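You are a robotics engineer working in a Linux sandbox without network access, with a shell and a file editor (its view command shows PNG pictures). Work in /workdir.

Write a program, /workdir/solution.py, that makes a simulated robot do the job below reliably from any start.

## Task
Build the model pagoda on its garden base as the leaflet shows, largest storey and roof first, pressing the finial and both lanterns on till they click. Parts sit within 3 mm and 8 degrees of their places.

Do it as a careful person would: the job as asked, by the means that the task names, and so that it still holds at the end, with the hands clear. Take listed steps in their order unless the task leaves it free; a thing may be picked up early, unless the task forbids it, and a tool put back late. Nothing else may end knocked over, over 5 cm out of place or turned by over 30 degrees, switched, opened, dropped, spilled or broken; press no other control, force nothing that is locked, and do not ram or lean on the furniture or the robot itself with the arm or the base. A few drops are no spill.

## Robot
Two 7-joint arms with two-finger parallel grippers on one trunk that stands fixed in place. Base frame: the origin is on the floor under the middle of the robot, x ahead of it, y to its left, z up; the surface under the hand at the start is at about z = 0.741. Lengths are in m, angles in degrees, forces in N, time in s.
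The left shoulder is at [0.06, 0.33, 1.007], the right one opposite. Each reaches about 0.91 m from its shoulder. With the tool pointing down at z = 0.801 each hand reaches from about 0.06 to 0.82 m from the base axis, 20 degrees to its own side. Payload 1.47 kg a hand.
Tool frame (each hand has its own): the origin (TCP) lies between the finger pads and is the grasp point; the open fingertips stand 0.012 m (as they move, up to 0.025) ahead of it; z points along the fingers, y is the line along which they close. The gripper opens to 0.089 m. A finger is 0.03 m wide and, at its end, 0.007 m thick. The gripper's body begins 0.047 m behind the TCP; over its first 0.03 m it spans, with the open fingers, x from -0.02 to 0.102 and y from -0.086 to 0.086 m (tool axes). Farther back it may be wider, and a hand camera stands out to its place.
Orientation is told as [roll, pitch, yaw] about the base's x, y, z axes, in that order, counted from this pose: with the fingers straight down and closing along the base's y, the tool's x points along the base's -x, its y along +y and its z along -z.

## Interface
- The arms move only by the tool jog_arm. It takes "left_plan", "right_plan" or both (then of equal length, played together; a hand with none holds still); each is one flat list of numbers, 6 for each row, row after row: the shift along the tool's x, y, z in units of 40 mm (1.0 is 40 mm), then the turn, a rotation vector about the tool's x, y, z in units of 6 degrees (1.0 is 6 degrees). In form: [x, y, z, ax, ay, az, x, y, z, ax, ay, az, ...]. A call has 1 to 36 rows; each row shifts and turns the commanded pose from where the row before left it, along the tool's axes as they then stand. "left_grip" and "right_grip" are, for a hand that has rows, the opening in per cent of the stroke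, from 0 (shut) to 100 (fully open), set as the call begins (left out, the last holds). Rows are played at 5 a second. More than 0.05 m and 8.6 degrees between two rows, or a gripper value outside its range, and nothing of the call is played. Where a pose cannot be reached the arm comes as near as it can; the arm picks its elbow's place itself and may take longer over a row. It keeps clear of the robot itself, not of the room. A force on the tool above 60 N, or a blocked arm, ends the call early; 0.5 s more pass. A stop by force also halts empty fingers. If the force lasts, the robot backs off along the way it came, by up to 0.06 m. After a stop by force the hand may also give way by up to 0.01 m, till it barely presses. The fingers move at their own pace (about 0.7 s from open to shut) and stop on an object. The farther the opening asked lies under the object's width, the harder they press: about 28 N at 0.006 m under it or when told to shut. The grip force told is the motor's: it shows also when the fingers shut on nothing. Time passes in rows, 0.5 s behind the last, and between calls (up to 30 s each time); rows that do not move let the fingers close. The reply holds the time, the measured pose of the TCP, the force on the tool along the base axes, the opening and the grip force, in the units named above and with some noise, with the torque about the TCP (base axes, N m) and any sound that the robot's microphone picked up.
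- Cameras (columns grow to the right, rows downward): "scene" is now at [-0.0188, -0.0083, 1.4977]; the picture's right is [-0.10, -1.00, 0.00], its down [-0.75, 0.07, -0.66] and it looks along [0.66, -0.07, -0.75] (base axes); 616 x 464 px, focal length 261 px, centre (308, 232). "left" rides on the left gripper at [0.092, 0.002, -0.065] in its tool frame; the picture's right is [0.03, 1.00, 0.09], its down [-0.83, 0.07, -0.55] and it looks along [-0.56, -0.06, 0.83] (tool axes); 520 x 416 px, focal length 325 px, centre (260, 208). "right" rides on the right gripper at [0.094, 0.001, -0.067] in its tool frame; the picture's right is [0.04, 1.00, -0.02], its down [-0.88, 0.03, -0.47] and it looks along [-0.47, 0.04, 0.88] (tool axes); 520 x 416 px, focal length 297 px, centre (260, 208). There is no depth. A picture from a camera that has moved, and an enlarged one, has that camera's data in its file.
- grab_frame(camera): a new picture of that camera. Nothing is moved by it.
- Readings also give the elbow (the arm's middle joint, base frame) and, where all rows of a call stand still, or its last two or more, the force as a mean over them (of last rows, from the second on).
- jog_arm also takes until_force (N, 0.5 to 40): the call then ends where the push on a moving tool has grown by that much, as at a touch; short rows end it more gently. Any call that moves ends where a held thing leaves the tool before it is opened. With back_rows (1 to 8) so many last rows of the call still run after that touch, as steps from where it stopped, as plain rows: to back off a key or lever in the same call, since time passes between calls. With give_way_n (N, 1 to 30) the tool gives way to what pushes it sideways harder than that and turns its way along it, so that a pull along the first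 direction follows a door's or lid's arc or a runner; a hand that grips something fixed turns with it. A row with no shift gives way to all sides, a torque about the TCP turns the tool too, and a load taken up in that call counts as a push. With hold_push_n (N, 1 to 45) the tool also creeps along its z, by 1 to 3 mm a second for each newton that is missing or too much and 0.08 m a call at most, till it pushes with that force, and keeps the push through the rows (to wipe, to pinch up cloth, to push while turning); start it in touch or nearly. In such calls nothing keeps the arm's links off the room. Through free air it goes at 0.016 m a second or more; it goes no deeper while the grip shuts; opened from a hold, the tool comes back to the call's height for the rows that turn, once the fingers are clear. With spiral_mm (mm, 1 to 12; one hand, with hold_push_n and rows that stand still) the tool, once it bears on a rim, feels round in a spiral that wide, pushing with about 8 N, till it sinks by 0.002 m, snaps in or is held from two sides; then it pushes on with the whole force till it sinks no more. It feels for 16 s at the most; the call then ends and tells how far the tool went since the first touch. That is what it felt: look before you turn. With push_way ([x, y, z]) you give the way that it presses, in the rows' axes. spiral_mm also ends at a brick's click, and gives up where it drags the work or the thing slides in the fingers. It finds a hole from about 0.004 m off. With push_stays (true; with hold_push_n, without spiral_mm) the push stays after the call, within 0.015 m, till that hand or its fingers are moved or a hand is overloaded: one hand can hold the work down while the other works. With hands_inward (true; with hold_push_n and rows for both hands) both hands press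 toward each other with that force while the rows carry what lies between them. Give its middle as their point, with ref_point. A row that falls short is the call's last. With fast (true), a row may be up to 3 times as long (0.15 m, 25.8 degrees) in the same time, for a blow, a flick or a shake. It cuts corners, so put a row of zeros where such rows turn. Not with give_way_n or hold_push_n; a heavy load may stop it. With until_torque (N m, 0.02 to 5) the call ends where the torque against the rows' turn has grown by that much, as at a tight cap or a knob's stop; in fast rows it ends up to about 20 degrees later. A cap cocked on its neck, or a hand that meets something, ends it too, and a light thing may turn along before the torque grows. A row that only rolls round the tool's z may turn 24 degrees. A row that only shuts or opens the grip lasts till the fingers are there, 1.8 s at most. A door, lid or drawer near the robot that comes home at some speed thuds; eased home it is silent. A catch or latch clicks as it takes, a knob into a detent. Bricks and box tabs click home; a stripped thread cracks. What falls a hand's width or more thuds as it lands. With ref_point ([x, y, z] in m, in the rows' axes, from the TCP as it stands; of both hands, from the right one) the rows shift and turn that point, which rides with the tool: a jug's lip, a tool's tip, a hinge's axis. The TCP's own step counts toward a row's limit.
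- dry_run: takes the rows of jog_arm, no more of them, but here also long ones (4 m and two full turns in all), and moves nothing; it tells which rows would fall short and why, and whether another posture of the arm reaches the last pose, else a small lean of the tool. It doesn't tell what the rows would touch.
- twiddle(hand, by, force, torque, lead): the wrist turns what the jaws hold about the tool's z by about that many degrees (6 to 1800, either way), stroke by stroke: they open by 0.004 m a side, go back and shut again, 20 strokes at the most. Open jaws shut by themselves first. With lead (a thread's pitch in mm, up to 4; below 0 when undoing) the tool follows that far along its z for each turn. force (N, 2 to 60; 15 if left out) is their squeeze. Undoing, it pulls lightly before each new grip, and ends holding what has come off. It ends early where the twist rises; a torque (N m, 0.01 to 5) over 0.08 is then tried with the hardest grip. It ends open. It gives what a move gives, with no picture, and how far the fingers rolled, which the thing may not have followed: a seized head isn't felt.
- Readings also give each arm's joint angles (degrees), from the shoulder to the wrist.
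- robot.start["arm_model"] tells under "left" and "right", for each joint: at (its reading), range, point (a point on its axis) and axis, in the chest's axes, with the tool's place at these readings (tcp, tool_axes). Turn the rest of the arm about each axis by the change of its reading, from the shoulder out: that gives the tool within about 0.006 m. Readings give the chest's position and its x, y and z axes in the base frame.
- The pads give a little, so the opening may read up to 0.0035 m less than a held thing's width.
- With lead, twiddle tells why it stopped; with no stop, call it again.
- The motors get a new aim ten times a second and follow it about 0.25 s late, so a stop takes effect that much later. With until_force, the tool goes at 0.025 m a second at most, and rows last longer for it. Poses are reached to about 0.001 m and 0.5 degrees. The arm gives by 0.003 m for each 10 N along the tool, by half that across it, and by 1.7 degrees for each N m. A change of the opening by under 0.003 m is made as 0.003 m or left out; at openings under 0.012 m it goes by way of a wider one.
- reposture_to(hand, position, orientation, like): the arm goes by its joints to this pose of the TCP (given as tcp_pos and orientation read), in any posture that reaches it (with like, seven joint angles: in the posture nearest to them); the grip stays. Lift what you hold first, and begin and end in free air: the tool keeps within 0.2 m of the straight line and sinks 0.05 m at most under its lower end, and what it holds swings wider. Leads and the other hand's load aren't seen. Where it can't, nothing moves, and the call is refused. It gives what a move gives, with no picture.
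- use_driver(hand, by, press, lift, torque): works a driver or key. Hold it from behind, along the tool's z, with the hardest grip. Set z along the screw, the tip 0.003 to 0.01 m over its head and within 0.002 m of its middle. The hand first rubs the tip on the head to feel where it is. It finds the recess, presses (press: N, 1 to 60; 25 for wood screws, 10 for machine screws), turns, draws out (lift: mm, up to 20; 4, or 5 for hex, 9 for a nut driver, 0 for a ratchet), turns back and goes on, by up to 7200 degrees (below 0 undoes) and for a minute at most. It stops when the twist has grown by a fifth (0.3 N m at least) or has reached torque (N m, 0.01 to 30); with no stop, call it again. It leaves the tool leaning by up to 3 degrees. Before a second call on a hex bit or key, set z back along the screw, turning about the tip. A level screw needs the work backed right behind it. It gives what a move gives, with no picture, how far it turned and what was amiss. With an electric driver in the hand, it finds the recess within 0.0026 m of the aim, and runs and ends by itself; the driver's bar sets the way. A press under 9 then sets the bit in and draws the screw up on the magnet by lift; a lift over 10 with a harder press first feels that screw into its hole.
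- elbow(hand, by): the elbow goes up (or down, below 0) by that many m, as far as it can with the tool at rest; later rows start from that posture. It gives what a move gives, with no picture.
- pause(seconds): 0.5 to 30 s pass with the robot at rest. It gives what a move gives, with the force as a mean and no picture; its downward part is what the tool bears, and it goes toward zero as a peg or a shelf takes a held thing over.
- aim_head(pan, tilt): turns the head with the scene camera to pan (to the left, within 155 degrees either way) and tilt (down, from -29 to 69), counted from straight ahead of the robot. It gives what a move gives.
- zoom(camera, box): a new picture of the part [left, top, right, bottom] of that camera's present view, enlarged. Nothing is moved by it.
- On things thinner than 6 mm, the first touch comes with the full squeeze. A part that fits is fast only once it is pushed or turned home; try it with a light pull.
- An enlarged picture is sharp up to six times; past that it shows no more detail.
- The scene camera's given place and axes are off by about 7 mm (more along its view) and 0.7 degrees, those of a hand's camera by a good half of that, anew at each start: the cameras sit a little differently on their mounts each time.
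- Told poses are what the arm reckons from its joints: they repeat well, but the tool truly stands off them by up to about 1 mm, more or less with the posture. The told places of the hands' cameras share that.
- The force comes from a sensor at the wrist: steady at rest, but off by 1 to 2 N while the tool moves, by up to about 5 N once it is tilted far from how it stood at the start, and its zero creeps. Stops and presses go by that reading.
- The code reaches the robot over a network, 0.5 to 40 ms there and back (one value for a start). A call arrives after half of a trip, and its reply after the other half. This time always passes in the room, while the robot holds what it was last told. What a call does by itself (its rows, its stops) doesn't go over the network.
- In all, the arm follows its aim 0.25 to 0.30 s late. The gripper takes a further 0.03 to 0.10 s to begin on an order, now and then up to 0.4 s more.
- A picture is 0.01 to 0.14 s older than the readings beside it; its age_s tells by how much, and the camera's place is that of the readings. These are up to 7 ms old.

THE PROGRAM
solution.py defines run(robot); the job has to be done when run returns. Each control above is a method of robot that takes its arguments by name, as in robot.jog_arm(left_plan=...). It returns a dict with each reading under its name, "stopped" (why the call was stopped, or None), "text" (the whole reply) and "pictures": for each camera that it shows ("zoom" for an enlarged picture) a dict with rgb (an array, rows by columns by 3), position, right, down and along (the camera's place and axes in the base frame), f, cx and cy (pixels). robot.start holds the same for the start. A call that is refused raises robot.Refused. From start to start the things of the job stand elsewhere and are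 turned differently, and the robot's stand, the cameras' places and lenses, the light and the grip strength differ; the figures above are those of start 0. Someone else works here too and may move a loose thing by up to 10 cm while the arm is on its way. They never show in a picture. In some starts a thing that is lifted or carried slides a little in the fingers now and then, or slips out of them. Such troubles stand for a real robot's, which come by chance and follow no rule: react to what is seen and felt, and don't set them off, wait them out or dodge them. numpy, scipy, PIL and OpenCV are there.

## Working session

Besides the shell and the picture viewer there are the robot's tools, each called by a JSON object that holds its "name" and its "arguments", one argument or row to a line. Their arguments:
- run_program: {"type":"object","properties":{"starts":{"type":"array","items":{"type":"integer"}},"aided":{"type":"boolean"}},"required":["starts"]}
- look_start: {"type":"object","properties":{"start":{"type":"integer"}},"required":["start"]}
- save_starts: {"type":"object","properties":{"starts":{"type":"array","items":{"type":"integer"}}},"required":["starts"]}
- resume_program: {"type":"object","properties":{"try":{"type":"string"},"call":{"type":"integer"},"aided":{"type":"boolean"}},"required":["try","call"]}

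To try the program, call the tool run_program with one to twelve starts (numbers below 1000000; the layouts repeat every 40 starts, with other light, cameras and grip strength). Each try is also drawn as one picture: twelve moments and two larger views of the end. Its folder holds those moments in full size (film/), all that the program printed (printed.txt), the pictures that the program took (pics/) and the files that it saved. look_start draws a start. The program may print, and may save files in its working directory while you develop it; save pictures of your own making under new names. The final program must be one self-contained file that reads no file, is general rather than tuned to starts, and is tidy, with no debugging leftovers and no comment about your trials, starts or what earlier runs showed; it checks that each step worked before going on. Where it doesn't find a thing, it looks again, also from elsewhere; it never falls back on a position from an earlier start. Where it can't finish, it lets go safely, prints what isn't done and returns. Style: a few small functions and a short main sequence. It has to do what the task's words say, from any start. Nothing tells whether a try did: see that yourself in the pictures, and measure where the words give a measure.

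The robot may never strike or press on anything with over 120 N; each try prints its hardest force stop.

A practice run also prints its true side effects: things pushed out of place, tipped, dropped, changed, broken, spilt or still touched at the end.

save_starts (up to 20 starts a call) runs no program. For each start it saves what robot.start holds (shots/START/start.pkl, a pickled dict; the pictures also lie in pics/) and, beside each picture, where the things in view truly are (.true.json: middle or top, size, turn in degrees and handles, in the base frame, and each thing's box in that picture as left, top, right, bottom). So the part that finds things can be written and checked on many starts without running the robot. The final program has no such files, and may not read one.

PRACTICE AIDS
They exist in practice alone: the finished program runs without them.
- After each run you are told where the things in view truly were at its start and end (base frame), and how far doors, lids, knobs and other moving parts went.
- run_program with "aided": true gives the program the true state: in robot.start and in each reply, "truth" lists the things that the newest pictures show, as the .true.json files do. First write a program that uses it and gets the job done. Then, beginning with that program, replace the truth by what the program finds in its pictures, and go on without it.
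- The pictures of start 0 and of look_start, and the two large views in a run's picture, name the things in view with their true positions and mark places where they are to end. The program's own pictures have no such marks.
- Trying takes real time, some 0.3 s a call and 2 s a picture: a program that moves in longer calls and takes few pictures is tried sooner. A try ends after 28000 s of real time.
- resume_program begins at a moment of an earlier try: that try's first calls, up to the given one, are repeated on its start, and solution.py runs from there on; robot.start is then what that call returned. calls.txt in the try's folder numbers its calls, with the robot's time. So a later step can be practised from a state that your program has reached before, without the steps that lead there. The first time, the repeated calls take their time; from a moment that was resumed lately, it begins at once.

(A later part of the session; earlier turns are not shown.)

```bash
cd /workdir && cat src/c_vision.py src/c_vmatch.py
```

```text
# ---------------------------------------------------------------- pictures and edge fitting

class View:
    """A picture with its camera's pose, and the faces of whatever may hide things in it."""

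    def __init__(self, rgb, pose, f, centre, white, covers):
        self.rgb, self.pose, self.f, self.centre, self.white, self.covers = rgb, pose, f, centre, white, covers
        self.size = np.array(rgb.shape[1::-1])

    def tones(self):
        return cv2.GaussianBlur(np.sqrt(self.rgb.astype(np.float32) + 12) * 20, (0, 0), 0.8)

    def project(self, points):
        p = apply(inverse(self.pose), points)
        return self.centre + self.f * p[..., :2] / np.maximum(p[..., 2:], 1e-3)

    def rays(self, pixels):
        d = (np.asarray(pixels, float) - self.centre) / self.f
        return np.concatenate([d, np.ones_like(d[..., :1])], -1) @ self.pose[:3, :3].T

    def on_level(self, pixels, height):
        d = self.rays(pixels)
        return self.pose[:3, 3] + d * (height - self.pose[2, 3]) / np.minimum(d[..., 2:], -1e-3)

    def inside(self, pixels, margin=3):
        return ((pixels >= margin) & (pixels <= self.size - 1 - margin)).all(-1)

    def pixel_size(self, point):
        return np.maximum(apply(inverse(self.pose), point)[..., 2], 0.02) / self.f

    def crop(self, point, pixel_size, half):
        """The part of the view round a point, with pixels of the given size there."""
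        factor, middle = self.pixel_size(point) / pixel_size, self.project(point)
        side = int(round((2 * half + 1) / factor))
        factor = (2 * half + 1) / side
        rgb = cv2.resize(cv2.getRectSubPix(self.rgb, (side, side), tuple(middle)), (2 * half + 1,) * 2,
                         interpolation=cv2.INTER_AREA if factor < 1 else cv2.INTER_CUBIC)
        return View(rgb, self.pose, self.f * factor, half + (self.centre - middle) * factor, self.white, self.covers)


def sample(image, pixels):
    flat = np.asarray(pixels, np.float32).reshape(len(pixels), -1, 2)
    values = cv2.remap(image, flat, None, cv2.INTER_LINEAR, borderMode=cv2.BORDER_REPLICATE)
    return values.reshape(np.shape(pixels)[:-1] + image.shape[2:])


def first_hit(quads, rays):
    """Depth and index of the nearest quadrilateral that each ray meets from its front (camera frame, z = 1)."""
    depth, index = np.full(len(rays), np.inf), np.full(len(rays), -1)
    normals = np.cross(quads[:, 2] - quads[:, 0], quads[:, 3] - quads[:, 1])
    offsets = (normals * quads.mean(1)).sum(1)
    flat = quads[..., :2] / np.maximum(quads[..., 2:], 1e-3)
    near = np.flatnonzero((offsets < 0) & (quads[..., 2].max(1) > 0.01)
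                          & (flat.max(1) >= rays[:, :2].min(0, initial=9)).all(1)
                          & (flat.min(1) <= rays[:, :2].max(0, initial=-9)).all(1))
    if len(near):
        walls = np.cross(quads[near], np.roll(quads[near], -1, 1))
        within = np.logical_and.reduce([rays @ walls[:, k].T <= 1e-15 for k in range(4)])
        ray, face = np.nonzero(within)
        face = near[face]
        hits = offsets[face] / np.minimum((normals[face] * rays[ray]).sum(1), -1e-15)
        order = np.argsort(-hits)
        depth[ray[order]], index[ray[order]] = hits[order], face[order]
    return depth, index


def seen_from(view, points, quads, slack):
    """Which of the points (base frame) no quadrilateral hides."""
    to_camera = inverse(view.pose)
    p = apply(to_camera, points)
    return first_hit(apply(to_camera, quads), p / np.maximum(p[:, 2:], 1e-3))[0] > p[:, 2] - slack


def outline(view, thing, covers=(), count=400):
    """Points on the edges that the view shows of a thing, and the edges' directions, in the thing's frame."""
    mesh, points = thing.mesh, thing.points()
    eye = apply(inverse(thing.pose), view.pose[:3, 3])
    a, b = ((mesh.normals * (eye - mesh.points[mesh.faces[:, 0]])).sum(1) > 0)[mesh.sides.T]
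    edges = mesh.edges[(a != b) | ((mesh.sharp | mesh.border) & a)]
    ends = view.project(points)[edges]
    run = np.r_[0, np.cumsum(np.minimum(np.linalg.norm(ends[:, 1] - ends[:, 0], axis=1), 2000) + 1e-9)]
    spacing = max(2.0, run[-1] / count / 10)
    stops = np.arange(0.7, run[-1], spacing)
    k = np.searchsorted(run, stops) - 1
    begin, end = mesh.points[edges[k].T]
    spots = begin + (end - begin) * ((stops - run[k]) / (run[k + 1] - run[k]))[:, None]
    placed = apply(thing.pose, spots)
    pixels = view.project(placed)
    keep = view.inside(pixels)
    strides = np.linalg.norm(pixels - np.roll(pixels, 1, 0), axis=1).clip(0, spacing) * keep
    keep &= np.diff(np.cumsum(strides) // max(1.9, strides.sum() / count), prepend=0) > 0
    for quads, slack in ((points[mesh.faces], 0.4 * MM), (covers, 1.0 * MM)):
        if len(quads):
            keep[keep] = seen_from(view, placed[keep], quads, slack)
    return spots[keep], unit(end - begin)[keep]


def across(view, pose, points, tangents):
    """Pixels of edge points, and the directions across the edges in the picture."""
    pixels = view.project(apply(pose, points))
    along = unit(view.project(apply(pose, points + tangents * 1e-4)) - pixels)
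    return pixels, along[:, ::-1] * (1, -1)


def edge_offsets(view, pixels, normals, reach):
    """How far along each normal an edge lies that agrees with the others (pixels), and how clear it is (0 to 1)."""
    steps = np.arange(-int(reach) - 3, int(reach) + 4)
    sideways = normals[:, ::-1] * (1, -1)
    grid = (pixels[:, None, None] + steps[:, None, None] * normals[:, None, None]
            + np.array([-3, -1.5, 0, 1.5, 3])[:, None] * sideways[:, None, None])
    tones = sample(view.tones, grid)
    slope = np.linalg.norm((tones[:, 2:] - tones[:, :-2]).mean(2), axis=2) / 2
    skew = np.linalg.norm(tones[:, 1:-1, 3] - tones[:, 1:-1, 1], axis=2) / 3
    before, here, after = slope[:, :-2], slope[:, 1:-1], slope[:, 2:]
    clear = here ** 2 / (here ** 2 + 9 + 6 * skew[:, 1:-1] ** 2) * ((here >= before) & (here > after))
    places = steps[2:-2] + np.clip(0.5 * (after - before) / np.maximum(2 * here - before - after, 1e-6), -1, 1)
    rows, shifts = np.arange(len(pixels)), ball(reach, max(1, reach / 10))[:, :2]
    votes = cv2.GaussianBlur(clear, (5, 1), 1)[rows, np.round(shifts @ normals.T).astype(int) - steps[2]].sum(1)
    common = normals @ shifts[(votes * np.exp(-0.15 * (shifts ** 2).sum(1) / reach ** 2)).argmax()]
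    best = (clear * here ** 0.4 / (1 + ((places - common[:, None]) / (1 + 0.3 * reach)) ** 2) ** 2).argmax(1)
    return places[rows, best], clear[rows, best]


class Sighting:
    """The picture's edges that lie nearest to a thing's outline."""

    def __init__(self, view, thing, others, reach):
        self.view, self.thing = view, thing
        self.points, tangents = outline(view, thing, covers_of(view, thing, others))
        pixels, self.normals = across(view, thing.pose, self.points, tangents)
        self.sizes = view.pixel_size(apply(thing.pose, self.points))
        self.reach, offsets, self.clear = 2.0, np.zeros(0), np.zeros(0)
        if len(pixels):
            self.reach = max(2.0, reach / np.median(self.sizes))
            offsets, self.clear = edge_offsets(view, pixels, self.normals, self.reach)
        self.found = pixels + self.normals * offsets[:, None]
        self.weights = self.clear / (0.16 + (0.1 * MM / self.sizes) ** 2) * 30 / (30 + len(pixels))

    def misses(self):
        return ((self.view.project(apply(self.thing.pose, self.points)) - self.found) * self.normals).sum(1)


def covers_of(view, thing, others):
    """The faces, of the robot and of other things, that lie near the line of sight to a thing."""
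    eye, centre = view.pose[:3, 3], thing.centre()
    near = [other.faces() for other in others if other.mesh is not thing.mesh and other.pose is not None
            and np.linalg.norm(np.cross(other.centre() - eye, unit(centre - eye))) < other.radius + thing.radius]
    return np.concatenate([view.covers] + near)


def adjust(arrange, x, spreads, sightings, tolerance=0.3):
    """One robust least-squares step; arrange(x) puts things and cameras in place, x is 0 within its spreads."""
    def misses(values):
        arrange(values)
        return np.concatenate([sighting.misses() for sighting in sightings])

    now, step, eye = misses(x), np.zeros(len(x)), np.eye(len(x))
    slopes = np.array([(misses(x + row * spreads * 1e-3) - now) * 1e3 for row in eye])
    weights = np.concatenate([sighting.weights for sighting in sightings])
    widths = np.concatenate([np.full(len(s.points), s.reach * tolerance) for s in sightings])
    for k in range(6):
        trusted = slopes * weights / (1 + ((now + step @ slopes) / widths / (2 if k < 2 else 1)) ** 2) ** 2
        step = -np.linalg.solve(trusted @ slopes.T + eye, trusted @ now + x / spreads)
    arrange(x + step * spreads)
    return x + step * spreads


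def fit(freedoms, views, others=()):
    """Moves things onto their edges in the views; each has a pivot and six spreads (mm, degrees) about it.
    The views may shift a little too, and are returned so."""
    things, views = [thing for thing, _, _ in freedoms], [copy.copy(view) for view in views if view.tones.size]
    poses, eyes = [thing.pose for thing in things], [view.pose for view in views]
    spreads = np.concatenate([np.r_[np.multiply(s[:3], MM), np.radians(s[3:])] for _, _, s in freedoms]
                             + [np.full(3 * len(views), 0.5 * MM)])

    def arrange(x):
        for (thing, pivot, _), pose, motion in zip(freedoms, poses, x[:6 * len(things)].reshape(-1, 6)):
            thing.pose = pivot @ twist(motion) @ np.linalg.solve(pivot, pose)
        for view, eye, offset in zip(views, eyes, x[6 * len(things):].reshape(-1, 3)):
            view.pose = frame(offset) @ eye

    x = np.zeros(len(spreads))
    for reach in (3, 3, 2, 1.5, 1, 0.7, 0.5):
        x = adjust(arrange, x, spreads, [Sighting(view, thing, [*things, *others], reach * MM)
                                         for view in views for thing in things])
    return views
# ---------------------------------------------------------------- recognising things

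# Colours against the plinth's grey: log red/green, log blue/green, log brightness, then the spread of each.
PALETTE = {
    "orange": (0.7, -0.25, -0.38, 0.15, 0.36, 0.5), "red": (0.7, -0.1, -0.55, 0.17, 0.25, 0.5),
    "gold": (0.26, -1.0, -0.5, 0.17, 0.36, 0.65), "wood": (0.26, -0.4, -0.15, 0.1, 0.16, 0.45),
    "stone": (0, -0.01, -0.2, 0.08, 0.08, 0.55), "slate": (-0.03, 0.05, -0.75, 0.07, 0.07, 0.3),
    "gravel": (0.03, -0.07, 0.12, 0.1, 0.1, 0.4), "white": (0.07, -0.1, -0.45, 0.14, 0.1, 0.5)}
WAYS = 8


def greenish(rgb):
    return (rgb[..., 1] > 1.15 * rgb[..., 0] + 5) & (rgb[..., 1] > 0.9 * rgb[..., 2])


def hues(view, rgb):
    red, green, blue = np.moveaxis(np.log(rgb / view.white + 0.05).astype(np.float32), -1, 0)
    return np.stack([red - green, np.maximum(blue - green, -1.1), (red + green) / 2], -1)


def likeness(view, rgb, colours):
    """How well each pixel suits each of the colours (0 to 1)."""
    palette = np.float32([PALETTE[colour] for colour in colours])
    return 1 / (1 + ((((hues(view, rgb)[..., None, :] - palette[:, :3]) / palette[:, 3:]) ** 2).sum(-1) / 5) ** 2)


def edge_strengths(image):
    """Per pixel: how clear an edge runs there in each direction (0 to 1)."""
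    dx, dy = (np.atleast_3d(cv2.Sobel(image, -1, k, 1 - k, scale=1 / 8)) for k in (1, 0))
    xx, xy, yy = ((a * b).sum(2, keepdims=True) for a, b in ((dx, dx), (dx, dy), (dy, dy)))
    cos, sin = (f(np.arange(WAYS, dtype=np.float32) * np.pi / WAYS) for f in (np.cos, np.sin))
    slope = xx * cos ** 2 + 2 * xy * cos * sin + yy * sin ** 2
    return slope / (slope + 14 + 10 * (xx + yy - slope))


def evidence(view, colours, main):
    """Per pixel: edges, of the picture or of its patches of the main colour; then the likeness to each colour."""
    tints = likeness(view, view.rgb, colours)
    patches = cv2.morphologyEx(tints[..., colours.index(main)], cv2.MORPH_CLOSE, np.ones((5, 5)))
    edges = np.maximum(edge_strengths(view.tones), edge_strengths(cv2.GaussianBlur(patches ** 2 * 45, (0, 0), 1.0)))
    return np.concatenate([edges, tints], 2)


def template(view, thing, covers, colours):
    """Where in the view's evidence to look up the thing: its edges (kinds 0 to 3, by direction), its colours (4),
    and its main colour round about it (5)."""
    pixels, normals = across(view, thing.pose, *outline(view, thing, covers, 150))
    ways = np.round(np.arctan2(normals[:, 1], normals[:, 0]) / np.pi * WAYS) % WAYS
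    corners = view.project(thing.points())
    grid = np.stack(np.meshgrid(*np.linspace(corners.min(0) - 4, corners.max(0) + 4, 12).T), -1).reshape(-1, 2)
    grid = grid[view.inside(grid)]
    faces = first_hit(apply(inverse(view.pose), np.concatenate([thing.faces(), covers])),
                      np.c_[(grid - view.centre) / view.f, np.ones(len(grid))])[1]
    names = np.r_[thing.mesh.colours, ["any"] * len(covers) + [thing.shape.colour]][faces]
    spots = np.c_[grid, WAYS + np.searchsorted(colours, names), 4 + (faces < 0)]
    return np.r_[np.c_[pixels, ways, ways // 2], spots[names != "any"]]


def match(thing, views, poses, offsets, pixel_size, others=()):
    """Of these poses, each shifted by any of the offsets, the one that the views bear out best, with its score."""
    centre, colours = apply(poses[0], thing.middle), sorted(set(thing.mesh.colours) - {"any"})
    half = int(1.5 * (thing.radius + np.linalg.norm(offsets, axis=1).max()) / pixel_size) + 8
    strides = np.array([1, 2 * half + 1]) * (WAYS + len(colours))
    sums, counts = np.zeros((len(poses), 6, len(offsets))), np.zeros((len(poses), 6, 1))
    for view in views:
        if view.inside(view.project(apply(poses[0], thing.mesh.points))).mean() > 0.15:
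            crop = view.crop(centre, pixel_size, half)
            table = evidence(crop, colours, thing.shape.colour).ravel()
            covers = covers_of(crop, thing.at(poses[0]), others)
            moves, back = np.unique(np.round(crop.project(centre + offsets) - half) @ strides, return_inverse=True)
            for k, pose in enumerate(poses):
                spots = template(crop, thing.at(pose), covers, colours)
                spots = spots[view.inside((spots[:, :2] - crop.centre) * view.f / crop.f + view.centre)]
                places = (np.round(spots[:, :2]) @ strides + spots[:, 2])[:, None] + moves
                kinds = np.float32(spots[:, 3] == np.arange(6)[:, None])
                sums[k] += (kinds @ table.take(places.astype(int), mode="clip"))[:, back]
                counts[k] += kinds.sum(1, keepdims=True)
    shares, weights = (sums + 0.6) / (counts + 4), np.sqrt(counts[:, :4] + 4)
    edges = np.exp((np.log(shares[:, :4]) * weights).sum(1) / weights.sum(1))
    scores = edges * np.sqrt(shares[:, 4] * (1 - 0.95 * shares[:, 5] ** 2))
    k, j = np.unravel_index(scores.argmax(), scores.shape)
    MARK(edges[k, j], shares[k, 4, j], shares[k, 5, j])
    return scores[k, j], frame(offsets[j]) @ poses[k]


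def certainty(thing, views, others=()):
    return match(thing, views, [thing.pose], np.zeros((1, 3)), min(0.65 * MM, thing.radius / 30), others)[0]


def ball(radius, step, rise=0.0):
    """Offsets on a grid, out to the radius sideways and to the rise up and down."""
    flat, tall = (np.arange(-int(r / step), int(r / step) + 1) * step for r in (radius, rise))
    grid = np.stack(np.meshgrid(flat, flat, tall), -1).reshape(-1, 3)
    return grid[np.hypot(*grid.T[:2]) <= radius * 1.01]


def about(thing, motion):
    """The thing's pose after a turn about its centre, in the base frame's axes."""
    return frame(thing.centre()) @ motion @ frame(-thing.centre()) @ thing.pose
```

```bash
cd /workdir && cat src/d_kinematics.py src/e_robot.py
```

```text
# ---------------------------------------------------------------- arm kinematics

def attitude(heading, tilt=0.0):
    """Tool axes with the camera's side toward the heading and the fingers leaning that way from straight down."""
    return turn("z", heading) @ turn("y", -tilt) @ turn("x", 180)


class Kinematics:
    """Forward and inverse kinematics of one arm, for many postures at a time (degrees)."""

    def __init__(self, model, chest):
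        self.axes = unit(np.array(model["axis"]) @ chest[:3, :3].T)
        self.points = apply(chest, model["point"])
        self.tool = chest @ frame(model["tcp"], Rotation.from_matrix(np.array(model["tool_axes"]).T).as_matrix())
        self.points, self.axes, self.tool = (v[0] for v in self.chain(-np.array([model["at"]])))
        self.sense = np.sign(self.axes[0, 2])
        self.low = np.maximum(np.array(model["range"])[:, 0] + 6, [-110, -70, -75, 32, -100, -86, -180])
        self.high = np.minimum(np.array(model["range"])[:, 1] - 6, [110, 110, 75, 168, 100, 125, 180])

    def chain(self, joints):
        """Places and axes of the joints, and the tool's pose."""
        pose, points, axes = np.tile(np.eye(4), (len(joints), 1, 1)), [], []
        for axis, point, angles in zip(self.axes, self.points, np.radians(joints).T):
            points.append(pose[:, :3, :3] @ point + pose[:, :3, 3])
            axes.append(pose[:, :3, :3] @ axis)
            step = np.tile(np.eye(4), (len(joints), 1, 1))
            step[:, :3, :3] = Rotation.from_rotvec(angles[:, None] * axis).as_matrix()
            step[:, :3, 3] = point - step[:, :3, :3] @ point
            pose = pose @ step
        return np.stack(points, 1), np.stack(axes, 1), pose @ self.tool

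    def easy_posture(self, poses):
        """A posture with the elbow up and the wrist untwisted that roughly suits each pose."""
        reach = poses[:, :3, 3] - 0.25 * poses[:, :3, 2] - self.points[0]
        outward = np.degrees(np.arctan2(reach[:, 1], reach[:, 0]))
        heading = np.degrees(np.arctan2(poses[:, 0, 1], -poses[:, 1, 1]))
        lean = np.degrees(np.arctan2((poses[:, :2, 2] * unit(reach[:, :2])).sum(1), -poses[:, 2, 2]))
        joints = np.tile([0.0, 25, 0, 90, 0, 65, 0], (len(poses), 1))
        joints[:, 0], joints[:, 6] = self.sense * outward, self.sense * wrap(outward - heading)
        joints[:, 5] -= lean
        return joints

    def solve(self, poses, seeds=None):
        """Postures that reach the poses, and whether each does."""
        poses = np.array(poses)
        wished = self.easy_posture(poses) if seeds is None else np.array(np.broadcast_to(seeds, (len(poses), 7)))
        joints, stiffness = np.clip(wished, self.low, self.high), np.array([0.5, 0, 1, 0, 0.6, 0, 0])
        for pull in [3e-3] * 10 + [3e-4] * 6 + [0] * 8:
            points, axes, tool = self.chain(joints)
            turns = Rotation.from_matrix(poses[:, :3, :3] @ tool[:, :3, :3].transpose(0, 2, 1)).as_rotvec()
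            miss = np.c_[poses[:, :3, 3] - tool[:, :3, 3], 0.3 * turns]
            jacobian = np.concatenate([np.cross(axes, tool[:, None, :3, 3] - points), 0.3 * axes], 2)
            excess = (joints - np.clip(joints, self.low + 14, self.high - 14)) * np.eye(7)[6]
            springs = pull * (stiffness + 1 / 3 + 30 * (excess != 0)) + 2e-5
            normal = jacobian @ jacobian.transpose(0, 2, 1) + springs[..., None] * np.eye(7)
            drive = jacobian @ miss[..., None] + pull * np.radians(stiffness * (wished - joints) - 30 * excess)[..., None]
            step = np.degrees(np.linalg.solve(normal, drive)[..., 0])
            joints = np.clip(joints + step / np.maximum(1, np.abs(step).max(1, keepdims=True) / 25),
                             self.low, self.high)
        return joints, np.linalg.norm(miss, axis=1) < 0.5 * MM

    def link_boxes(self, joints):
        """Boxes round the upper arm, the elbow and the forearm, and the tool's pose."""
        points, axes, tool = self.chain(joints)
        axes, boxes = axes * np.sign(self.axes.sum(1))[:, None], []
        for at, along, hinge, size in ((2, 2, 3, box(65, 80, (-330, 0))), (3, 4, 3, box((-130, 65), 105, 70)),
                                       (5, 4, 5, box(50, 70, (-342, 45)))):
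            pose = np.tile(np.eye(4), (len(tool), 1, 1))
            pose[:, :3] = np.stack([np.cross(axes[:, hinge], axes[:, along]), axes[:, hinge], axes[:, along],
                                    points[:, at]], 2)
            boxes.append(pose @ size)
        return np.stack(boxes, 1), tool

    def room(self, joints):
        """How far each joint is from its limits; the elbow's last degrees hardly add to the reach."""
        return np.minimum(joints - self.low - (0, 0, 0, 9, 0, 0, 0), self.high - joints)

    def strain(self, joints):
        """How awkward postures are: near a joint's limit, or with the wrist twisted."""
        return 0.6 * np.exp(-self.room(joints) / 8).sum(1) + (joints[:, 4] / 130) ** 2 + (joints[:, 6] / 230) ** 2


def fingertips(width):
    """How far the fingertips stand ahead of the TCP at this opening."""
    return np.sqrt(0.055 ** 2 - (width / 2 - 0.009) ** 2) - 0.03004


@functools.cache
def hand_boxes(width):
    """The fingers, gripper, camera and wrist in the tool frame."""
    y, tip = width / 2 / MM, fingertips(width) / MM
    finger = [(15.5, y, y + 7.2, tip - 41, tip), (8.5, y + 7, y + 13.5, tip - 41, tip - 6),
              (15, y + 1, y + 19, tip - 54, tip - 39), (12, y + 13, y + 34, -48, tip - 48),
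              (13, y + 28, min(88, y + 50), -75, tip - 57)]
    body = [box(24, 54, (-75, -45)), box(33, 55, (-115, -72)), box(46, 52, (-295, -112)),
            box((-62, -30), 24, (-124, -79)), box((72, 115), 19, (-104, -61)), box((30, 80), 9, (-132, -86))]
    return np.array([box(x, (side * a, side * b), (c, d)) for x, a, b, c, d in finger for side in (-1, 1)] + body)
# ---------------------------------------------------------------- the robot

def camera_pose(picture):
    axes = np.c_[picture["right"], picture["down"], picture["along"]]
    return frame(picture["position"], Rotation.from_matrix(axes).as_matrix())


class Rig:
    """The robot with its latest readings, and the things known to be round it."""

    def __init__(self, robot):
        self.robot, self.readings, self.moved, self.clicked = robot, dict(robot.start), 0.0, False
        self.base = self.mat = self.holder = None
        self.things, self.parts, self.built, self.doubted = [], [], [], []
        self.arms = [Arm(self, hand) for hand in HANDS]
        self.head = Camera(self, "scene")

    def call(self, control, **arguments):
        try:
            reply = getattr(self.robot, control)(**arguments)
        except self.robot.Refused as refusal:
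            raise Trouble(f"{control} was refused: {refusal}") from None
        self.readings.update(reply)
        heard = str(reply.get("heard"))
        self.clicked = (self.clicked or "snap" in heard or "click" in heard) and "pop" not in heard
        if control == "reposture_to":
            self.moved = reply["t"]
        for arm in self.arms:
            if arm.load:
                arm.load.pose = arm.pose @ arm.hold
        return reply

    def loose(self):
        return [part for part in self.parts if part.pose is not None and part not in self.built]

    def standing(self):
        return [self.base, self.holder, *self.built, *self.loose()]

    def obstacles(self, without=()):
        """Boxes round the known things; the pillar, which topples at a touch, gets a wider berth while it is loose."""
        boxes = [thing.pose @ thing.boxes * ((1.6, 1.6, 1, 1) if thing.long and thing not in self.built else 1)
                 for thing in self.things if thing.pose is not None and thing not in without]
        return np.concatenate(boxes if self.built or self.loose() else boxes + [self.base.pose @ unexplored()])


class Camera:
    def __init__(self, rig, name):
        self.rig, self.name, self.correction = rig, name, np.eye(4)
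        self.green, self.grey_by_green = np.array([60, 100, 85]), np.array([2.2, 1.42, 1.6])
        self.first = rig.readings["pictures"][name]
        self.size = np.array(np.shape(self.first["rgb"])[1::-1])

    def view(self, picture):
        covers = box_faces(np.concatenate([arm.boxes() for arm in self.rig.arms]))
        return View(np.asarray(picture["rgb"], np.uint8), camera_pose(picture) @ self.correction, picture["f"],
                    np.array([picture["cx"], picture["cy"]]) - 0.5, self.green * self.grey_by_green, covers)

    def enlarged(self, whole, corner, size):
        """An enlarged picture, with its colours brought into line with the whole view's."""
        left, top, right, bottom = (int(v) for v in np.round(np.r_[corner, corner + size]))
        picture = self.rig.call("zoom", camera=self.name, box=[left, top, right, bottom])["pictures"]["zoom"]
        gain = (whole.rgb[top:bottom, left:right].mean((0, 1)) + 1) / (np.mean(picture["rgb"], (0, 1)) + 1)
        return {**picture, "rgb": np.minimum(picture["rgb"] * gain, 255)}

    def whole(self):
        if self.rig.readings["t"] < self.rig.moved + 0.4:
            self.rig.call("pause", seconds=0.5)
        picture = self.rig.call("grab_frame", camera=self.name)["pictures"][self.name]
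        rgb = np.asarray(picture["rgb"])[::4, ::4]
        if greenish(rgb).mean() > 0.03:
            self.green = np.median(rgb[greenish(rgb)], 0) + 1
        return self.view(picture)

    def doubled(self):
        """The whole view, put together from four enlarged quarters."""
        whole, half = self.whole(), self.size / 2
        rows = [[self.enlarged(whole, half * (u, v), half) for u in (0, 1)] for v in (0, 1)]
        return self.view({**rows[0][0], "rgb": np.vstack([np.hstack([p["rgb"] for p in row]) for row in rows])})

    def close_up(self, whole, point, radius):
        """An enlarged view of what the present whole view shows within a radius of the point."""
        size = self.size * np.clip(2.2 * radius / whole.pixel_size(point) / self.size[1], 1 / 6, 1)
        return self.view(self.enlarged(whole, np.clip(whole.project(point) - size / 2, 0, self.size - size), size))


class Arm:
    def __init__(self, rig, hand):
        self.rig, self.hand, self.camera = rig, hand, Camera(rig, hand)
        chest = frame(rig.readings["chest position"], np.array(rig.readings["chest axes"]).T)
        self.kinematics = Kinematics(rig.readings["arm_model"][hand], chest)
        self.side = np.sign(self.kinematics.points[0, 1])
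        self.home = frame(self.kinematics.points[0] + (0.3, 0.07 * self.side, 0.1)) @ attitude(0)
        self.home_posture = self.kinematics.solve([self.home])[0][0]
        self.mount = inverse(self.pose) @ camera_pose(self.camera.first)
        self.aim, self.load, self.hold = self.pose, None, None

    def reading(self, name):
        return np.array(self.rig.readings[f"{self.hand}_{name}"])

    @property
    def pose(self):
        axes = Rotation.from_euler("xyz", self.reading("orientation"), degrees=True).as_matrix()
        return frame(self.reading("tcp_pos"), axes) @ turn("y", 180)

    @property
    def width(self):
        return float(self.reading("width"))

    @property
    def eye(self):
        return (self.pose @ self.mount)[:3, 3]

    @property
    def other(self):
        return next(arm for arm in self.rig.arms if arm is not self)

    def outward(self, point):
        return bearing(point - self.kinematics.points[0])

    def carried_boxes(self):
        boxes = hand_boxes(self.width)
        return np.concatenate([boxes, self.hold @ self.load.boxes]) if self.load else boxes

    def boxes(self):
        links = self.kinematics.link_boxes([self.reading("joint angles")])[0][0]
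        return np.concatenate([links, self.pose @ hand_boxes(self.width)])

    def gaps(self, postures, keep_off=()):
        """For each posture, the gap between each obstacle and the arm with its load; and the tool's pose."""
        links, tools = self.kinematics.link_boxes(postures)
        moving = np.concatenate([links, tools[:, None] @ self.carried_boxes()], 1)
        return np.c_[clearances(moving, self.rig.obstacles([self.load]), 35 * MM),
                     clearances(moving, np.array([*self.other.boxes(), *keep_off]), 55 * MM) - 20 * MM], tools

    def effort(self, poses, fixed):
        """How awkward it is to reach each pose, with the other arm at home; infinite if it cannot be done."""
        postures, reached = self.kinematics.solve(poses)
        links, tools = self.kinematics.link_boxes(postures)
        parked = self.other.kinematics.link_boxes([self.other.home_posture])[0][0]
        reached &= (self.kinematics.room(postures).min(1) > 4) & (clearances(links, fixed).min(1) > 15 * MM)
        reached &= clearances(np.concatenate([links, tools[:, None] @ hand_boxes(0)[-4:]], 1),
                              np.concatenate([parked, self.other.home @ hand_boxes(OPEN)]), 0.05).min(1) > 0.04
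        return np.where(reached, self.kinematics.strain(postures), np.inf)

    def route(self, goal, posture):
        """Poses and postures by which the joints can go to the goal without coming near anything."""
        nodes = [(self.pose, self.reading("joint angles")), (goal, posture)]
        for pose, seed in nodes[:2]:
            exits = [shift(-back, 0, up) @ pose for back in (0, 0.1, 0.2) for up in (0.04, 0.1, 0.2, 0.3)]
            exits += [shift(0, aside, 0.1) @ pose for aside in (-0.12, 0.12)]
            nodes += [node[:2] for node in zip(exits, *self.kinematics.solve(exits, seed)) if node[2]]
        nodes.append((self.home, self.home_posture))
        end_gaps, ends = self.gaps([nodes[0][1], posture])

        def length(a, b):
            return apart(nodes[a][0], nodes[b][0])[0] + 0.003 * np.abs(nodes[a][1] - nodes[b][1]).max()

        @functools.cache
        def leeway(a, b):
            """What share of the wished margin is kept between two nodes; near the ends less is wished."""
            gaps, tools = self.gaps(np.linspace(nodes[a][1], nodes[b][1], 2 + int(length(a, b) / 0.012)))
            away = np.linalg.norm(tools[:, None, :2, 3] - ends[:, :2, 3], axis=2)[..., None]
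            margin = min(12 * MM + 0.04 * length(a, b), 34 * MM)
            wished = np.minimum(margin, (end_gaps - 1.5 * MM + 0.15 * away).min(1))
            return (1 + (gaps - wished) / np.maximum(wished, 4 * MM)).min()

        for least in (1, 0.75, 0.5):
            queue, left = [(0.0, 0.0, [0])], set(range(len(nodes)))
            while queue:
                _, cost, path = heapq.heappop(queue)
                if path[-1] in left and (len(path) == 1 or leeway(*path[-2:]) >= least):
                    if path[-1] == 1:
                        DBG('  tight route', least) if least < 1 else 0
                        return [nodes[k] for k in path[1:]]
                    left.remove(path[-1])
                    for k in left:
                        onward = cost + length(path[-1], k) + 0.05
                        heapq.heappush(queue, (onward + length(k, 1), onward, path + [k]))
        raise Trouble(f"the {self.hand} arm finds no free way")

    def travel(self, goal):
        """Goes to a pose through free air."""
        postures, reached = self.kinematics.solve([goal])
        if not reached[0]:
            raise Trouble(f"the {self.hand} arm cannot reach there")
        if np.any(np.greater(apart(self.pose, goal), (2 * MM, 1))):
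            for pose, posture in self.route(goal, postures[0]):
                self.reposture(pose, posture)

    def reposture(self, pose, posture):
        """Goes by the joints, in stages short enough to leave the robot no other posture or path to choose."""
        now = self.reading("joint angles")
        postures = np.linspace(now, posture, 3 + int(np.abs(posture - now).max() / 2.5))
        path = self.kinematics.chain(postures)[2]
        way = path[:, :3, 3] - path[0, :3, 3]
        swing, sag = np.linalg.norm(np.cross(way, unit(way[-1])), axis=1).max(), min(0, way[-1, 2]) - way[:, 2].min()
        if swing > 0.16 or sag > 0.03 or np.abs(posture - now).max() > (100 if posture[5] > -40 else 38):
            self.reposture(path[len(path) // 2], postures[len(path) // 2])
            return self.reposture(pose, posture)
        angles = Rotation.from_matrix((pose @ turn("y", 180.001))[:3, :3]).as_euler("xyz", degrees=True)
        try:
            stopped = self.rig.call("reposture_to", hand=self.hand, position=pose[:3, 3].tolist(),
                                    orientation=angles.tolist(), like=posture.tolist())["stopped"]
            self.note_aim(pose, stopped)
        except Trouble:
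            DBG('refused', self.hand, pose, now, posture, __import__('sys').exc_info()[1])
            stopped = self.follow([*path[1:-1], pose, pose])
        DBG('OTHER POSTURE', now, posture, self.reading("joint angles")) if np.abs(posture - self.reading("joint angles")).max() > 17 else 0
        if np.any(np.greater(apart(self.pose, pose), (5 * MM, 2))) or np.abs(posture - self.reading("joint angles")).max() > 36:
            raise Trouble(f"the {self.hand} arm did not get where it should: {stopped}")

    def note_aim(self, goal, stopped):
        """Keeps track of the commanded pose, from which the next rows count."""
        self.aim = self.pose if stopped or apart(goal, self.pose)[0] > 2 * MM else goal

    def follow(self, poses, **options):
        """Leads the tool through these poses, one a row; tells why it was stopped, if it was."""
        for k in range(0, len(poses), 36):
            stretch = poses[k:k + 36]
            rows = np.array([untwist(inverse(a) @ b) for a, b in zip([self.aim] + stretch, stretch)])
            options[f"{self.hand}_plan"] = (rows / np.repeat([40 * MM, np.radians(6)], 3)).ravel().tolist()
            stopped = self.rig.call("jog_arm", **options)["stopped"]
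            self.note_aim(stretch[-1], stopped)
            if stopped:
                return stopped
        return None

    def slide(self, goal, step=20 * MM, rest=0, **options):
        """Goes straight to a pose in rows of this length, then rests for some rows."""
        distance, degrees = apart(self.aim, goal)
        count = int(np.ceil(max(distance / step, degrees / 4, 1)))
        return self.follow([blend(self.aim, goal, min(1, (k + 1) / count)) for k in range(count + rest)], **options)

    def grip(self, width):
        self.slide(self.aim, rest=1, **{f"{self.hand}_grip": float(np.clip(width / OPEN * 100, 0, 100))})

    def looking_at(self, point, tool, distance, below=0.0):
        """The pose with these tool axes from which the camera sees the point so far below its picture's middle."""
        return frame(point - apply(tool @ self.mount @ turn("x", -below), UP * distance)) @ tool

    def faces(self, point):
        """Whether the point lies near and in front of the hand's camera."""
        seen = apply(inverse(self.pose @ self.mount), point)
        return bool(0 < seen[2] < 0.45 and np.abs(seen[:2]).max() < 0.75 * seen[2])

    def within_reach(self, poses, keep_off=()):
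        """Those of the poses that the arm can take up with room to spare."""
        postures, reached = self.kinematics.solve(poses)
        easy = np.flatnonzero(reached & (self.kinematics.strain(postures) < 0.7))
        return [poses[k] for k in easy[self.gaps(postures, keep_off)[0][easy].min(1) >= 25 * MM]]

    def headroom(self, pose):
        """The narrowest gap on the joints' straight way to a pose."""
        way = np.linspace(self.reading("joint angles"), self.kinematics.solve([pose])[0][0], 8)
        return self.gaps(way[2:])[0].min()
```

```bash
cd /workdir && cat src/f_setup.py src/g_survey.py src/h_look.py
```

```text
# ---------------------------------------------------------------- finding the work and truing the cameras

DESK_HEIGHT = 0.748
MAT_MIDDLE = -40.5


def plan_view(view, pose, x, y, step):
    """The view's colours on a grid in the x-y plane of a pose, with the grid's points."""
    grid = np.stack(np.meshgrid(np.arange(*x, step), np.arange(*y, step), [0.0], indexing="ij"), -1)[:, :, 0]
    points = apply(pose, grid)
    pixels = view.project(points)
    return sample(cv2.blur(view.rgb, (3, 3)), pixels) * view.inside(pixels)[..., None], points


def mat_guess(view):
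    """The greenest oblong of the mat's size at desk height, and the share of it that is green."""
    best = (0.0, None)
    for yaw in range(-20, 21):
        level = shift(0.55, 0, DESK_HEIGHT) @ turn("z", yaw)
        rgb, points = plan_view(view, level, (-0.4, 0.45), (-0.8, 0.8), 5 * MM)
        share = cv2.blur(cv2.blur(np.float32(greenish(rgb)), (163, 45)), (9, 5))
        if share.max() > best[0]:
            best = (share.max(), frame(points.reshape(-1, 3)[share.argmax()], level[:3, :3]))
    return best


def balance(camera, view, base):
    """Notes how the plinth's grey compares with the mat's green in this camera, unless a shadow lies on either."""
    spots = [(x, y, 24.8) for x in (-20, -15, -10, 10, 15, 20) for y in range(-20, 21, 5)]
    grey = np.median(sample(view.rgb, view.project(apply(base.pose, np.array(spots) * base.mm))), 0)
    if 1.15 < grey[1] / camera.green[1] < 1.8:
        camera.grey_by_green = (camera.grey_by_green + 2 * grey / camera.green) / 3


def spot_base(base, view, reach, yaws):
    """Where one view shows the garden base near its present pose, and how surely."""
    sight, results = base.centre() - view.pose[:3, 3], []
    for farther in np.arange(-0.12, 0.13, 0.02):
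        poses = [frame(sight * farther) @ about(base, turn("z", yaw)) for yaw in yaws]
        results.append(match(base, [view], poses, ball(reach, 1.5 * MM), 1.5 * MM))
    best = []
    for _, pose in sorted(results, key=first)[-3:]:
        found = base.at(pose)
        fit([(found, pose, (10, 10, 10, 0.5, 0.5, 3))], [view])
        best.append((certainty(found, [view]), found.pose))
    return max(best, key=first)


def find_base(rig):
    """The garden base as the head camera sees it."""
    base = Thing("garden base", garden_base())
    for pan in (0, 25, -25):
        rig.call("aim_head", pan=pan, tilt=49)
        whole = rig.head.whole()
        share, mat = mat_guess(whole)
        if share > 0.3:
            base.pose = mat @ shift(-MAT_MIDDLE * MM)
            view = rig.head.close_up(whole, base.centre(), 0.17)
            score, pose = spot_base(base, view, 0.06, range(-6, 7, 2))
            if score > 0.25:
                balance(rig.head, view, base.at(pose))
                base.pose = frame(view.on_level(view.project(pose[:3, 3]), DESK_HEIGHT)) @ turn("z", bearing(pose[:3, 0]))
                return base, (rig.head, view, pose)
    raise Trouble("the garden base is not to be seen")


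def views_of_base(arm, base):
    """Close-ups of the base from five unlike attitudes, each with the pose at which it shows the base."""
    centre, looks, used = base.centre(), [], [arm.pose]
    poses = [arm.looking_at(centre, attitude(arm.outward(centre) + heading, tilt) @ turn("z", roll), distance)
             for distance in (0.21, 0.25, 0.29) for heading in (0, -40, 40) for tilt in (0, 20, 40, 60)
             for roll in (0, -40, 40, -80, 80)]
    poses = arm.within_reach(poses)
    while poses and len(looks) < 5 and len(used) < 8:
        used.append(max(poses, key=lambda pose: round(min(apart(pose, old)[1] for old in used))))
        arm.travel(used[-1])
        view = arm.camera.close_up(arm.camera.whole(), centre, 0.09)
        score, pose = spot_base(base, view, 0.04, (-2, 0, 2))
        DBG('base', arm.hand, used[-1], arm.reading("joint angles"), score, pose)
        if score > 0.25:
            base = base.at(pose)
            balance(arm.camera, view, base)
            looks.append((arm.camera, view, pose))
    if len(looks) < 4:
        raise Trouble(f"the {arm.hand} camera does not see the garden base well")
    return looks


def calibrate(base, looks):
    """Finds how the cameras truly sit, together with the base's pose and the kit's scale."""
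    cameras = list(dict.fromkeys(camera for camera, _, _ in looks))
    eyes, start = [view.pose for _, view, _ in looks], level(looks[-1][2])
    spreads = np.r_[0.05, [0.03] * 3, 0.001, 0.001, 0.05, ([0.005] * 3 + [0.01] * 3) * len(cameras),
                    ([0.0005] * 3 + [0.001] * 3) * len(looks)]

    def arrange(x):
        base.pose = start @ twist(x[1:7])
        for k, camera in enumerate(cameras):
            camera.correction = twist(x[7 + 6 * k:])
        for (camera, view, _), eye, offset in zip(looks, eyes, x[-6 * len(looks):].reshape(-1, 6)):
            view.pose = eye @ camera.correction @ twist(offset)
            view.pose[:3, 3] = base.pose[:3, 3] + (view.pose[:3, 3] - base.pose[:3, 3]) / (1 + x[0])

    x, sightings = np.zeros(len(spreads)), []
    for _, view, pose in looks:
        base.pose = pose
        sightings.append(Sighting(view, base, (), 0.7 * MM))
    for tolerance in (100, 10, 1):
        x = adjust(arrange, x, spreads, sightings, tolerance)
    for reach in (2.0, 1.5, 1.0, 0.7, 0.5):
        sightings = [Sighting(view, base, (), reach * MM) for _, view, _ in looks]
        x = adjust(arrange, x, spreads, sightings)
    DBG('calib', 1 + x[0], base.pose, x[7:25] * 1000, np.abs(x[25:].reshape(-1, 6)).max(0) * 1000, [s.clear.mean() for s in sightings], [np.median(np.abs(s.misses())) for s in sightings])
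    if min(sighting.clear.mean() for sighting in sightings) < 0.3:
        raise Trouble("the cameras do not agree on the garden base")
    return 1 + x[0]


def furnish(rig, pose, scale):
    """Notes the garden base, what stands round it, and its parts, whose places are not known yet."""
    rig.base = Thing("garden base", garden_base(), scale, pose)
    rig.mat = Thing("mat", cutting_mat(), scale, pose @ shift(MAT_MIDDLE * scale * MM))
    rig.holder = Thing("holder", holder(), scale, pose @ shift(36.3 * scale * MM, -387.8 * scale * MM))
    rig.parts = [Thing(name, shape, scale) for name, shape in kit().items()]
    rig.things = [Thing("desk", surroundings(), 1.0, pose), rig.mat, rig.holder, rig.base, *rig.parts]


def get_ready(rig):
    """Raises both hands, finds the garden base and trues the cameras on it."""
    for arm in rig.arms:
        arm.slide(shift(z=max(0, arm.home[2, 3] - arm.pose[2, 3])) @ arm.pose, 30 * MM)
    for arm in rig.arms:
        arm.reposture(arm.home, arm.home_posture)
    base, *looks = find_base(rig)
    furnish(rig, base.pose, 1.0)
    for arm in rig.arms:
        looks += views_of_base(arm, base)
        arm.travel(arm.home)
    scale = calibrate(base, looks)
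    furnish(rig, base.pose, scale)
# ---------------------------------------------------------------- finding the parts

ABSENT, FAINT, SURE = 0.2, 0.26, 0.42      # scores of a match


def on_mat(mat, points, margin=5 * MM):
    return (np.abs(apply(inverse(mat.pose), points))[..., :2] < mat.mesh.high[:2] - margin).all(-1)


def hint(rig, part, views, tried):
    """The spot over which the part's colour stands out most, leaving out what is known or was tried."""
    total, seen, step = 0, 0, 2 * MM
    for view in map(copy.copy, views):
        view.rgb = view.rgb.copy()
        for thing in rig.standing():
            cv2.fillConvexPoly(view.rgb, cv2.convexHull(np.int32(view.project(thing.points()).clip(-9999, 9999))), 0)
        rgb, points = plan_view(view, rig.base.pose @ shift(z=4 * MM), (-0.205, 0.1), (-0.64, 0.64), step)
        shown, tints = rgb.any(2), hues(view, rgb)[..., :2]
        desk = np.median(np.r_[tints[5:22][shown[5:22]], [(0.25, -0.27)]], 0)
        unlike_desk = 1 - np.exp(-((tints - desk) ** 2).sum(2) / 0.2 ** 2)
        total, seen = total + likeness(view, rgb, [part.shape.colour])[..., 0] * unlike_desk * shown, seen + shown
    spread = 0.3 * min(part.radius, 0.05) / step
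    near, along = (cv2.GaussianBlur(total / (seen + 0.5), (0, 0), k * spread, sigmaY=spread) for k in (1, 5))
    contrast = (near - 0.9 * along) * (1.2 + on_mat(rig.mat, points, -5 * MM))
    for spot in tried:
        contrast[np.linalg.norm((points - spot)[..., :2], axis=2) < 0.8 * part.radius] = 0
    return points.reshape(-1, 3)[contrast.argmax()] - UP * 4 * MM


def resting(part, spot, yaw, lean):
    """The pose of a part that rests with its centre over a spot."""
    pose = turn("z", yaw) @ turn("y", lean) @ frame(-part.middle)
    return frame(spot - UP * apply(pose, part.mesh.points)[:, 2].min()) @ pose


def settle(rig, part, views, spreads=(3, 3, 3, 6, 6, 6), without=(), pivot=None):
    """Fits a part to the views and tells how well they bear it out."""
    others = [thing for thing in rig.things if thing not in without]
    pivot = frame(part.centre()) if pivot is None else pivot
    return certainty(part, fit([(part, pivot, spreads)], views, others), others)


def guess(rig, part, views, spot, without=()):
    """The score and the pose at which the views best show a part resting near a spot."""
    size, shape = min(part.radius / 22, 3 * MM), part.shape
    others, flat = [thing for thing in rig.things if thing not in without], ball(0.85 * part.radius, size)
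    offsets = np.concatenate([flat] + [flat[~on_mat(rig.mat, spot + flat)] - UP * drop * MM for drop in (3.5, 7)])
    rough, fine = [], []
    for lean in shape.leans:
        span = 360 if lean else 1 if shape.period == ROUND else shape.period
        for yaws in np.array_split(np.arange(0, span, 200 * size / part.radius), max(1, span // 90)):
            rough.append(match(part, views, [resting(part, spot, yaw, lean) for yaw in yaws], offsets, size, others))
    for rival in (part.at(pose) for score, pose in rough if score > 0.8 * max(rough, key=first)[0]):
        spreads = (3, 3, 0.5, 0.2, 0.2, 6) if on_mat(rig.mat, rival.centre()) else (3, 3, 2, 5, 5, 6)
        fine.append((settle(rig, rival, views, spreads, without), rival.pose))
    return max(fine, key=first)


def guess_upright_pillar(rig, part, views):
    """The score and the pose at which the views best show both edges of the pillar's shaft, standing up."""
    feet = rig.holder.pose[:3, 3] + ball(0.14, 1.5 * MM)
    points, total, count = feet[:, None] + np.linspace(40, 190, 10)[:, None] * UP * part.mm, 0, 4
    for view in views:
        table = cv2.dilate(edge_strengths(view.tones), np.ones((3, 3)))
        run = view.project(points + UP * MM) - view.project(points)
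        way = np.round(np.arctan2(run[..., 0], -run[..., 1]) / np.pi * WAYS).astype(int) % WAYS
        aside = unit(np.cross(UP, points - view.pose[:3, 3])) * part.mesh.high[0]
        pixels = np.round(view.project([points + aside, points - aside])).astype(int)
        inside, (u, v) = view.inside(pixels).all(0), np.moveaxis(pixels.clip(0, view.size - 1), -1, 0)
        total, count = total + (np.sqrt(table[v, u, way].prod(0)) * inside).sum(1), count + inside.sum(1)
    foot = feet[(total / count).argmax()]
    found = part.at(frame(foot - UP * 7 * MM * (not on_mat(rig.mat, foot, 0))))
    return settle(rig, found, views, (2, 2, 1, 0.5, 0.5, 1)), found.pose


def weighed(rig, part, score, pose):
    """A find, which counts less far from the mat, or where a close look has already failed to show such a part."""
    centre = apply(pose, part.middle)
    doubted = any(old.shape.colour == part.shape.colour and old.radius == part.radius
                  and np.linalg.norm(old.centre() - centre) < 25 * MM for old in rig.doubted)
    return score * (1 if on_mat(rig.mat, centre, -0.07) else 0.8) * (0.75 if doubted else 1), pose, part


def allot(finds):
    """Gives each part its likeliest pose, without putting two in one place; tells the scores."""
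    scores = {}
    for score, pose, part in sorted(finds, key=first, reverse=True):
        if part not in scores:
            part.pose = None
            if score > FAINT and all(np.linalg.norm(apply(pose, part.middle) - other.centre())
                                     > 0.35 * (part.radius + other.radius) for other in scores):
                part.pose, scores[part] = pose, score
    return list(scores.values())


def search(rig, parts, views):
    """Looks for these parts in the views, colour by colour."""
    for colour, long in (("slate", 0), ("orange", 0), ("stone", 0), ("gold", 1), ("gold", 0)):
        wanted, tried = [part for part in parts if (part.shape.colour, part.long) == (colour, long)], []
        finds = [weighed(rig, part, *guess_upright_pillar(rig, part, views)) for part in wanted if long]
        DBG('  pillar', *finds[0][:2]) if finds else 0
        while sum(score > (FAINT if long else SURE) for score in allot(finds)) < len(wanted) > len(tried) - 6:
            tried.append(hint(rig, wanted[-1], views, tried))
            finds += [weighed(rig, part, *guess(rig, part, views, tried[-1], wanted)) for part in wanted]
            DBG('  seek', tried[-1] * 1000, *[(f[2].name, f[1]) for f in [max(finds[-len(wanted):], key=first)]], [f[0] for f in finds[-len(wanted):]])


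def overview(arm, spots):
    """Views from high above spots of this arm's half of the mat."""
    mat, views = arm.rig.mat, []
    arm.other.travel(arm.other.home)
    for x, y in spots:
        spot = apply(mat.pose, (x, y * arm.side, 0))
        poses = [arm.looking_at(spot, attitude(bearing(mat.pose[:3, 0]), tilt), distance, -5)
                 for distance in (0.38, 0.42, 0.46, 0.5) for tilt in (40, 50)]
        for pose in arm.within_reach(poses)[:1]:
            arm.travel(pose)
            arm.grip(OPEN)
            views.append(arm.camera.doubled())
    return views


def survey(rig):
    """Looks for the parts whose place is not known, and again from elsewhere while any is missing."""
    views = []
    for spots in (((0, 0.17), (0, 0.37)), ((-0.08, 0.07), (-0.07, 0.28)), ((0.04, 0.24), (0.02, 0.5))):
        if missing := [part for part in rig.parts if part.pose is None]:
            views += [view for arm in rig.arms for view in overview(arm, spots)]
            search(rig, missing, views)
            SNAP('survey', views[-4:], rig.parts, rig)
            DBG('survey', [part.name for part in missing], 'missing', [part.name for part in missing if part.pose is None])
# ---------------------------------------------------------------- looking closely

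def vantage(arm, points, subjects, across=(), keep_off=()):
    """Takes the hand to where its camera sees the points clearly: from above, or across other lines of sight."""
    centre = (points.min(0) + points.max(0)) / 2
    poses = [arm.looking_at(centre, attitude(arm.outward(centre) + heading, tilt) @ turn("z", roll), distance, -8)
             for distance in (0.17, 0.23, 0.3, 0.4) for heading in range(-60, 61, 30) for tilt in range(0, 101, 20)
             for roll in (0, -60, 60)]
    screens = box_faces(np.concatenate([arm.other.boxes()] + [thing.pose @ thing.boxes for thing in arm.rig.standing()
                                                              if thing not in subjects]))

    def worth(pose):
        eye = pose @ arm.mount
        sight, seen = centre - eye[:3, 3], apply(inverse(eye), points[::1 + len(points) // 60])
        clear = first_hit(apply(inverse(eye), screens), seen / seen[:, 2:])[0] > seen[:, 2] - 8 * MM
        slant = min([min(np.sin(np.radians(angle(sight, line))), 0.94) for line in across] or [-unit(sight)[2] ** 3])
        return (clear.mean() + 0.02) * slant / (np.linalg.norm(sight) + 0.25 + 0.0006 * apart(pose, arm.pose)[1])

    best = sorted(((worth(pose), pose) for pose in arm.within_reach(poses, keep_off)), key=first)[-20:]
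    for _, pose in sorted(best, key=lambda one: -one[0] * (0.15 + max(arm.headroom(one[1]), -10 * MM)))[:8]:
        with contextlib.suppress(Trouble):
            return arm.travel(pose)
    raise Trouble(f"the {arm.hand} camera cannot get a view of the {subjects[0].name}")


def share_in_view(rig, thing, view):
    points = thing.points()
    return (view.inside(view.project(points)) & seen_from(view, points, covers_of(view, thing, rig.things), 5 * MM)).mean()


def check_neighbours(rig, part, views):
    """Forgets the place of any loose part near this one that the views should show there but do not."""
    for other in rig.loose():
        if other is not part and np.linalg.norm((other.centre() - part.centre())[:2]) < 0.17:
            showing = [view for view in views if share_in_view(rig, other, view) > 0.8]
            if showing and (score := settle(rig, other.at(other.pose), showing, (2, 2, 1, 1, 1, 4))) < ABSENT:
                DBG('gone', other.name, score)
                SNAP('gone', showing, [other], rig)
                other.pose = None


def track(rig, part, views, pivot, spreads):
    """Fits a part that may have slid or swung a little about a pivot's y; tells how well the views bear it out."""
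    size, sway = min(part.radius / 25, 1.2 * MM), min(4, 0.25 / part.radius)
    poses = [pivot @ turn("y", k * sway) @ inverse(pivot) @ part.pose for k in sorted(range(-5, 6), key=abs)]
    offsets = ball(12 * size, size, spreads[1] * MM)[:, (0, 2, 1)] @ pivot[:3, :3].T
    rival = part.at(match(part, views, poses, offsets, size, rig.things)[1])
    scores = [settle(rig, thing, views, spreads, pivot=pivot) for thing in (part, rival)]
    if scores[1] > scores[0] + 0.04:
        DBG('  jumped', scores)
        part.pose = rival.pose
    return max(scores)


def nearer_arm(rig, part):
    return min(rig.arms, key=lambda arm: np.linalg.norm(arm.home[:3, 3] - part.centre()))


def inspect(rig, part):
    """Finds just how a loose part lies, from two close views."""
    arm = nearer_arm(rig, part)
    arm.other.travel(arm.other.home)
    supposed = part.at(part.pose)
    wholes, views, (focus, radius), across = [], [], part.handle(), [part.pose[:3, 2]] * int(part.long)
    for _ in range(2):
        vantage(arm, part.points()[np.linalg.norm(part.points() - focus, axis=1) < radius + MM], [part], across)
        wholes.append(arm.camera.whole())
        views.append(arm.camera.close_up(wholes[-1], focus, radius + 15 * MM))
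        across.append(focus - views[-1].pose[:3, 3])
    if part.long:
        score = track(rig, part, views + wholes, frame(focus), (2, 2, 3, 1, 1, 1))
    else:
        rivals = [part, part.at(guess(rig, part, views, np.r_[focus[:2], rig.mat.pose[2, 3]])[1])]
        score, part.pose = max(((settle(rig, rival, views), rival.pose) for rival in rivals), key=first)
    axis = part.pose[:3, 2]
    if part.shape.period == ROUND:
        part.pose = frame(part.pose[:3, 3]) @ turn("z", bearing(axis)) @ turn("y", angle(axis, UP))
    DBG('inspect', part.name, score, part.pose)
    SNAP('inspect', views, [part], rig)
    check_neighbours(rig, part, wholes)
    if score < FAINT:
        part.pose = None
        rig.doubted.append(supposed)
```

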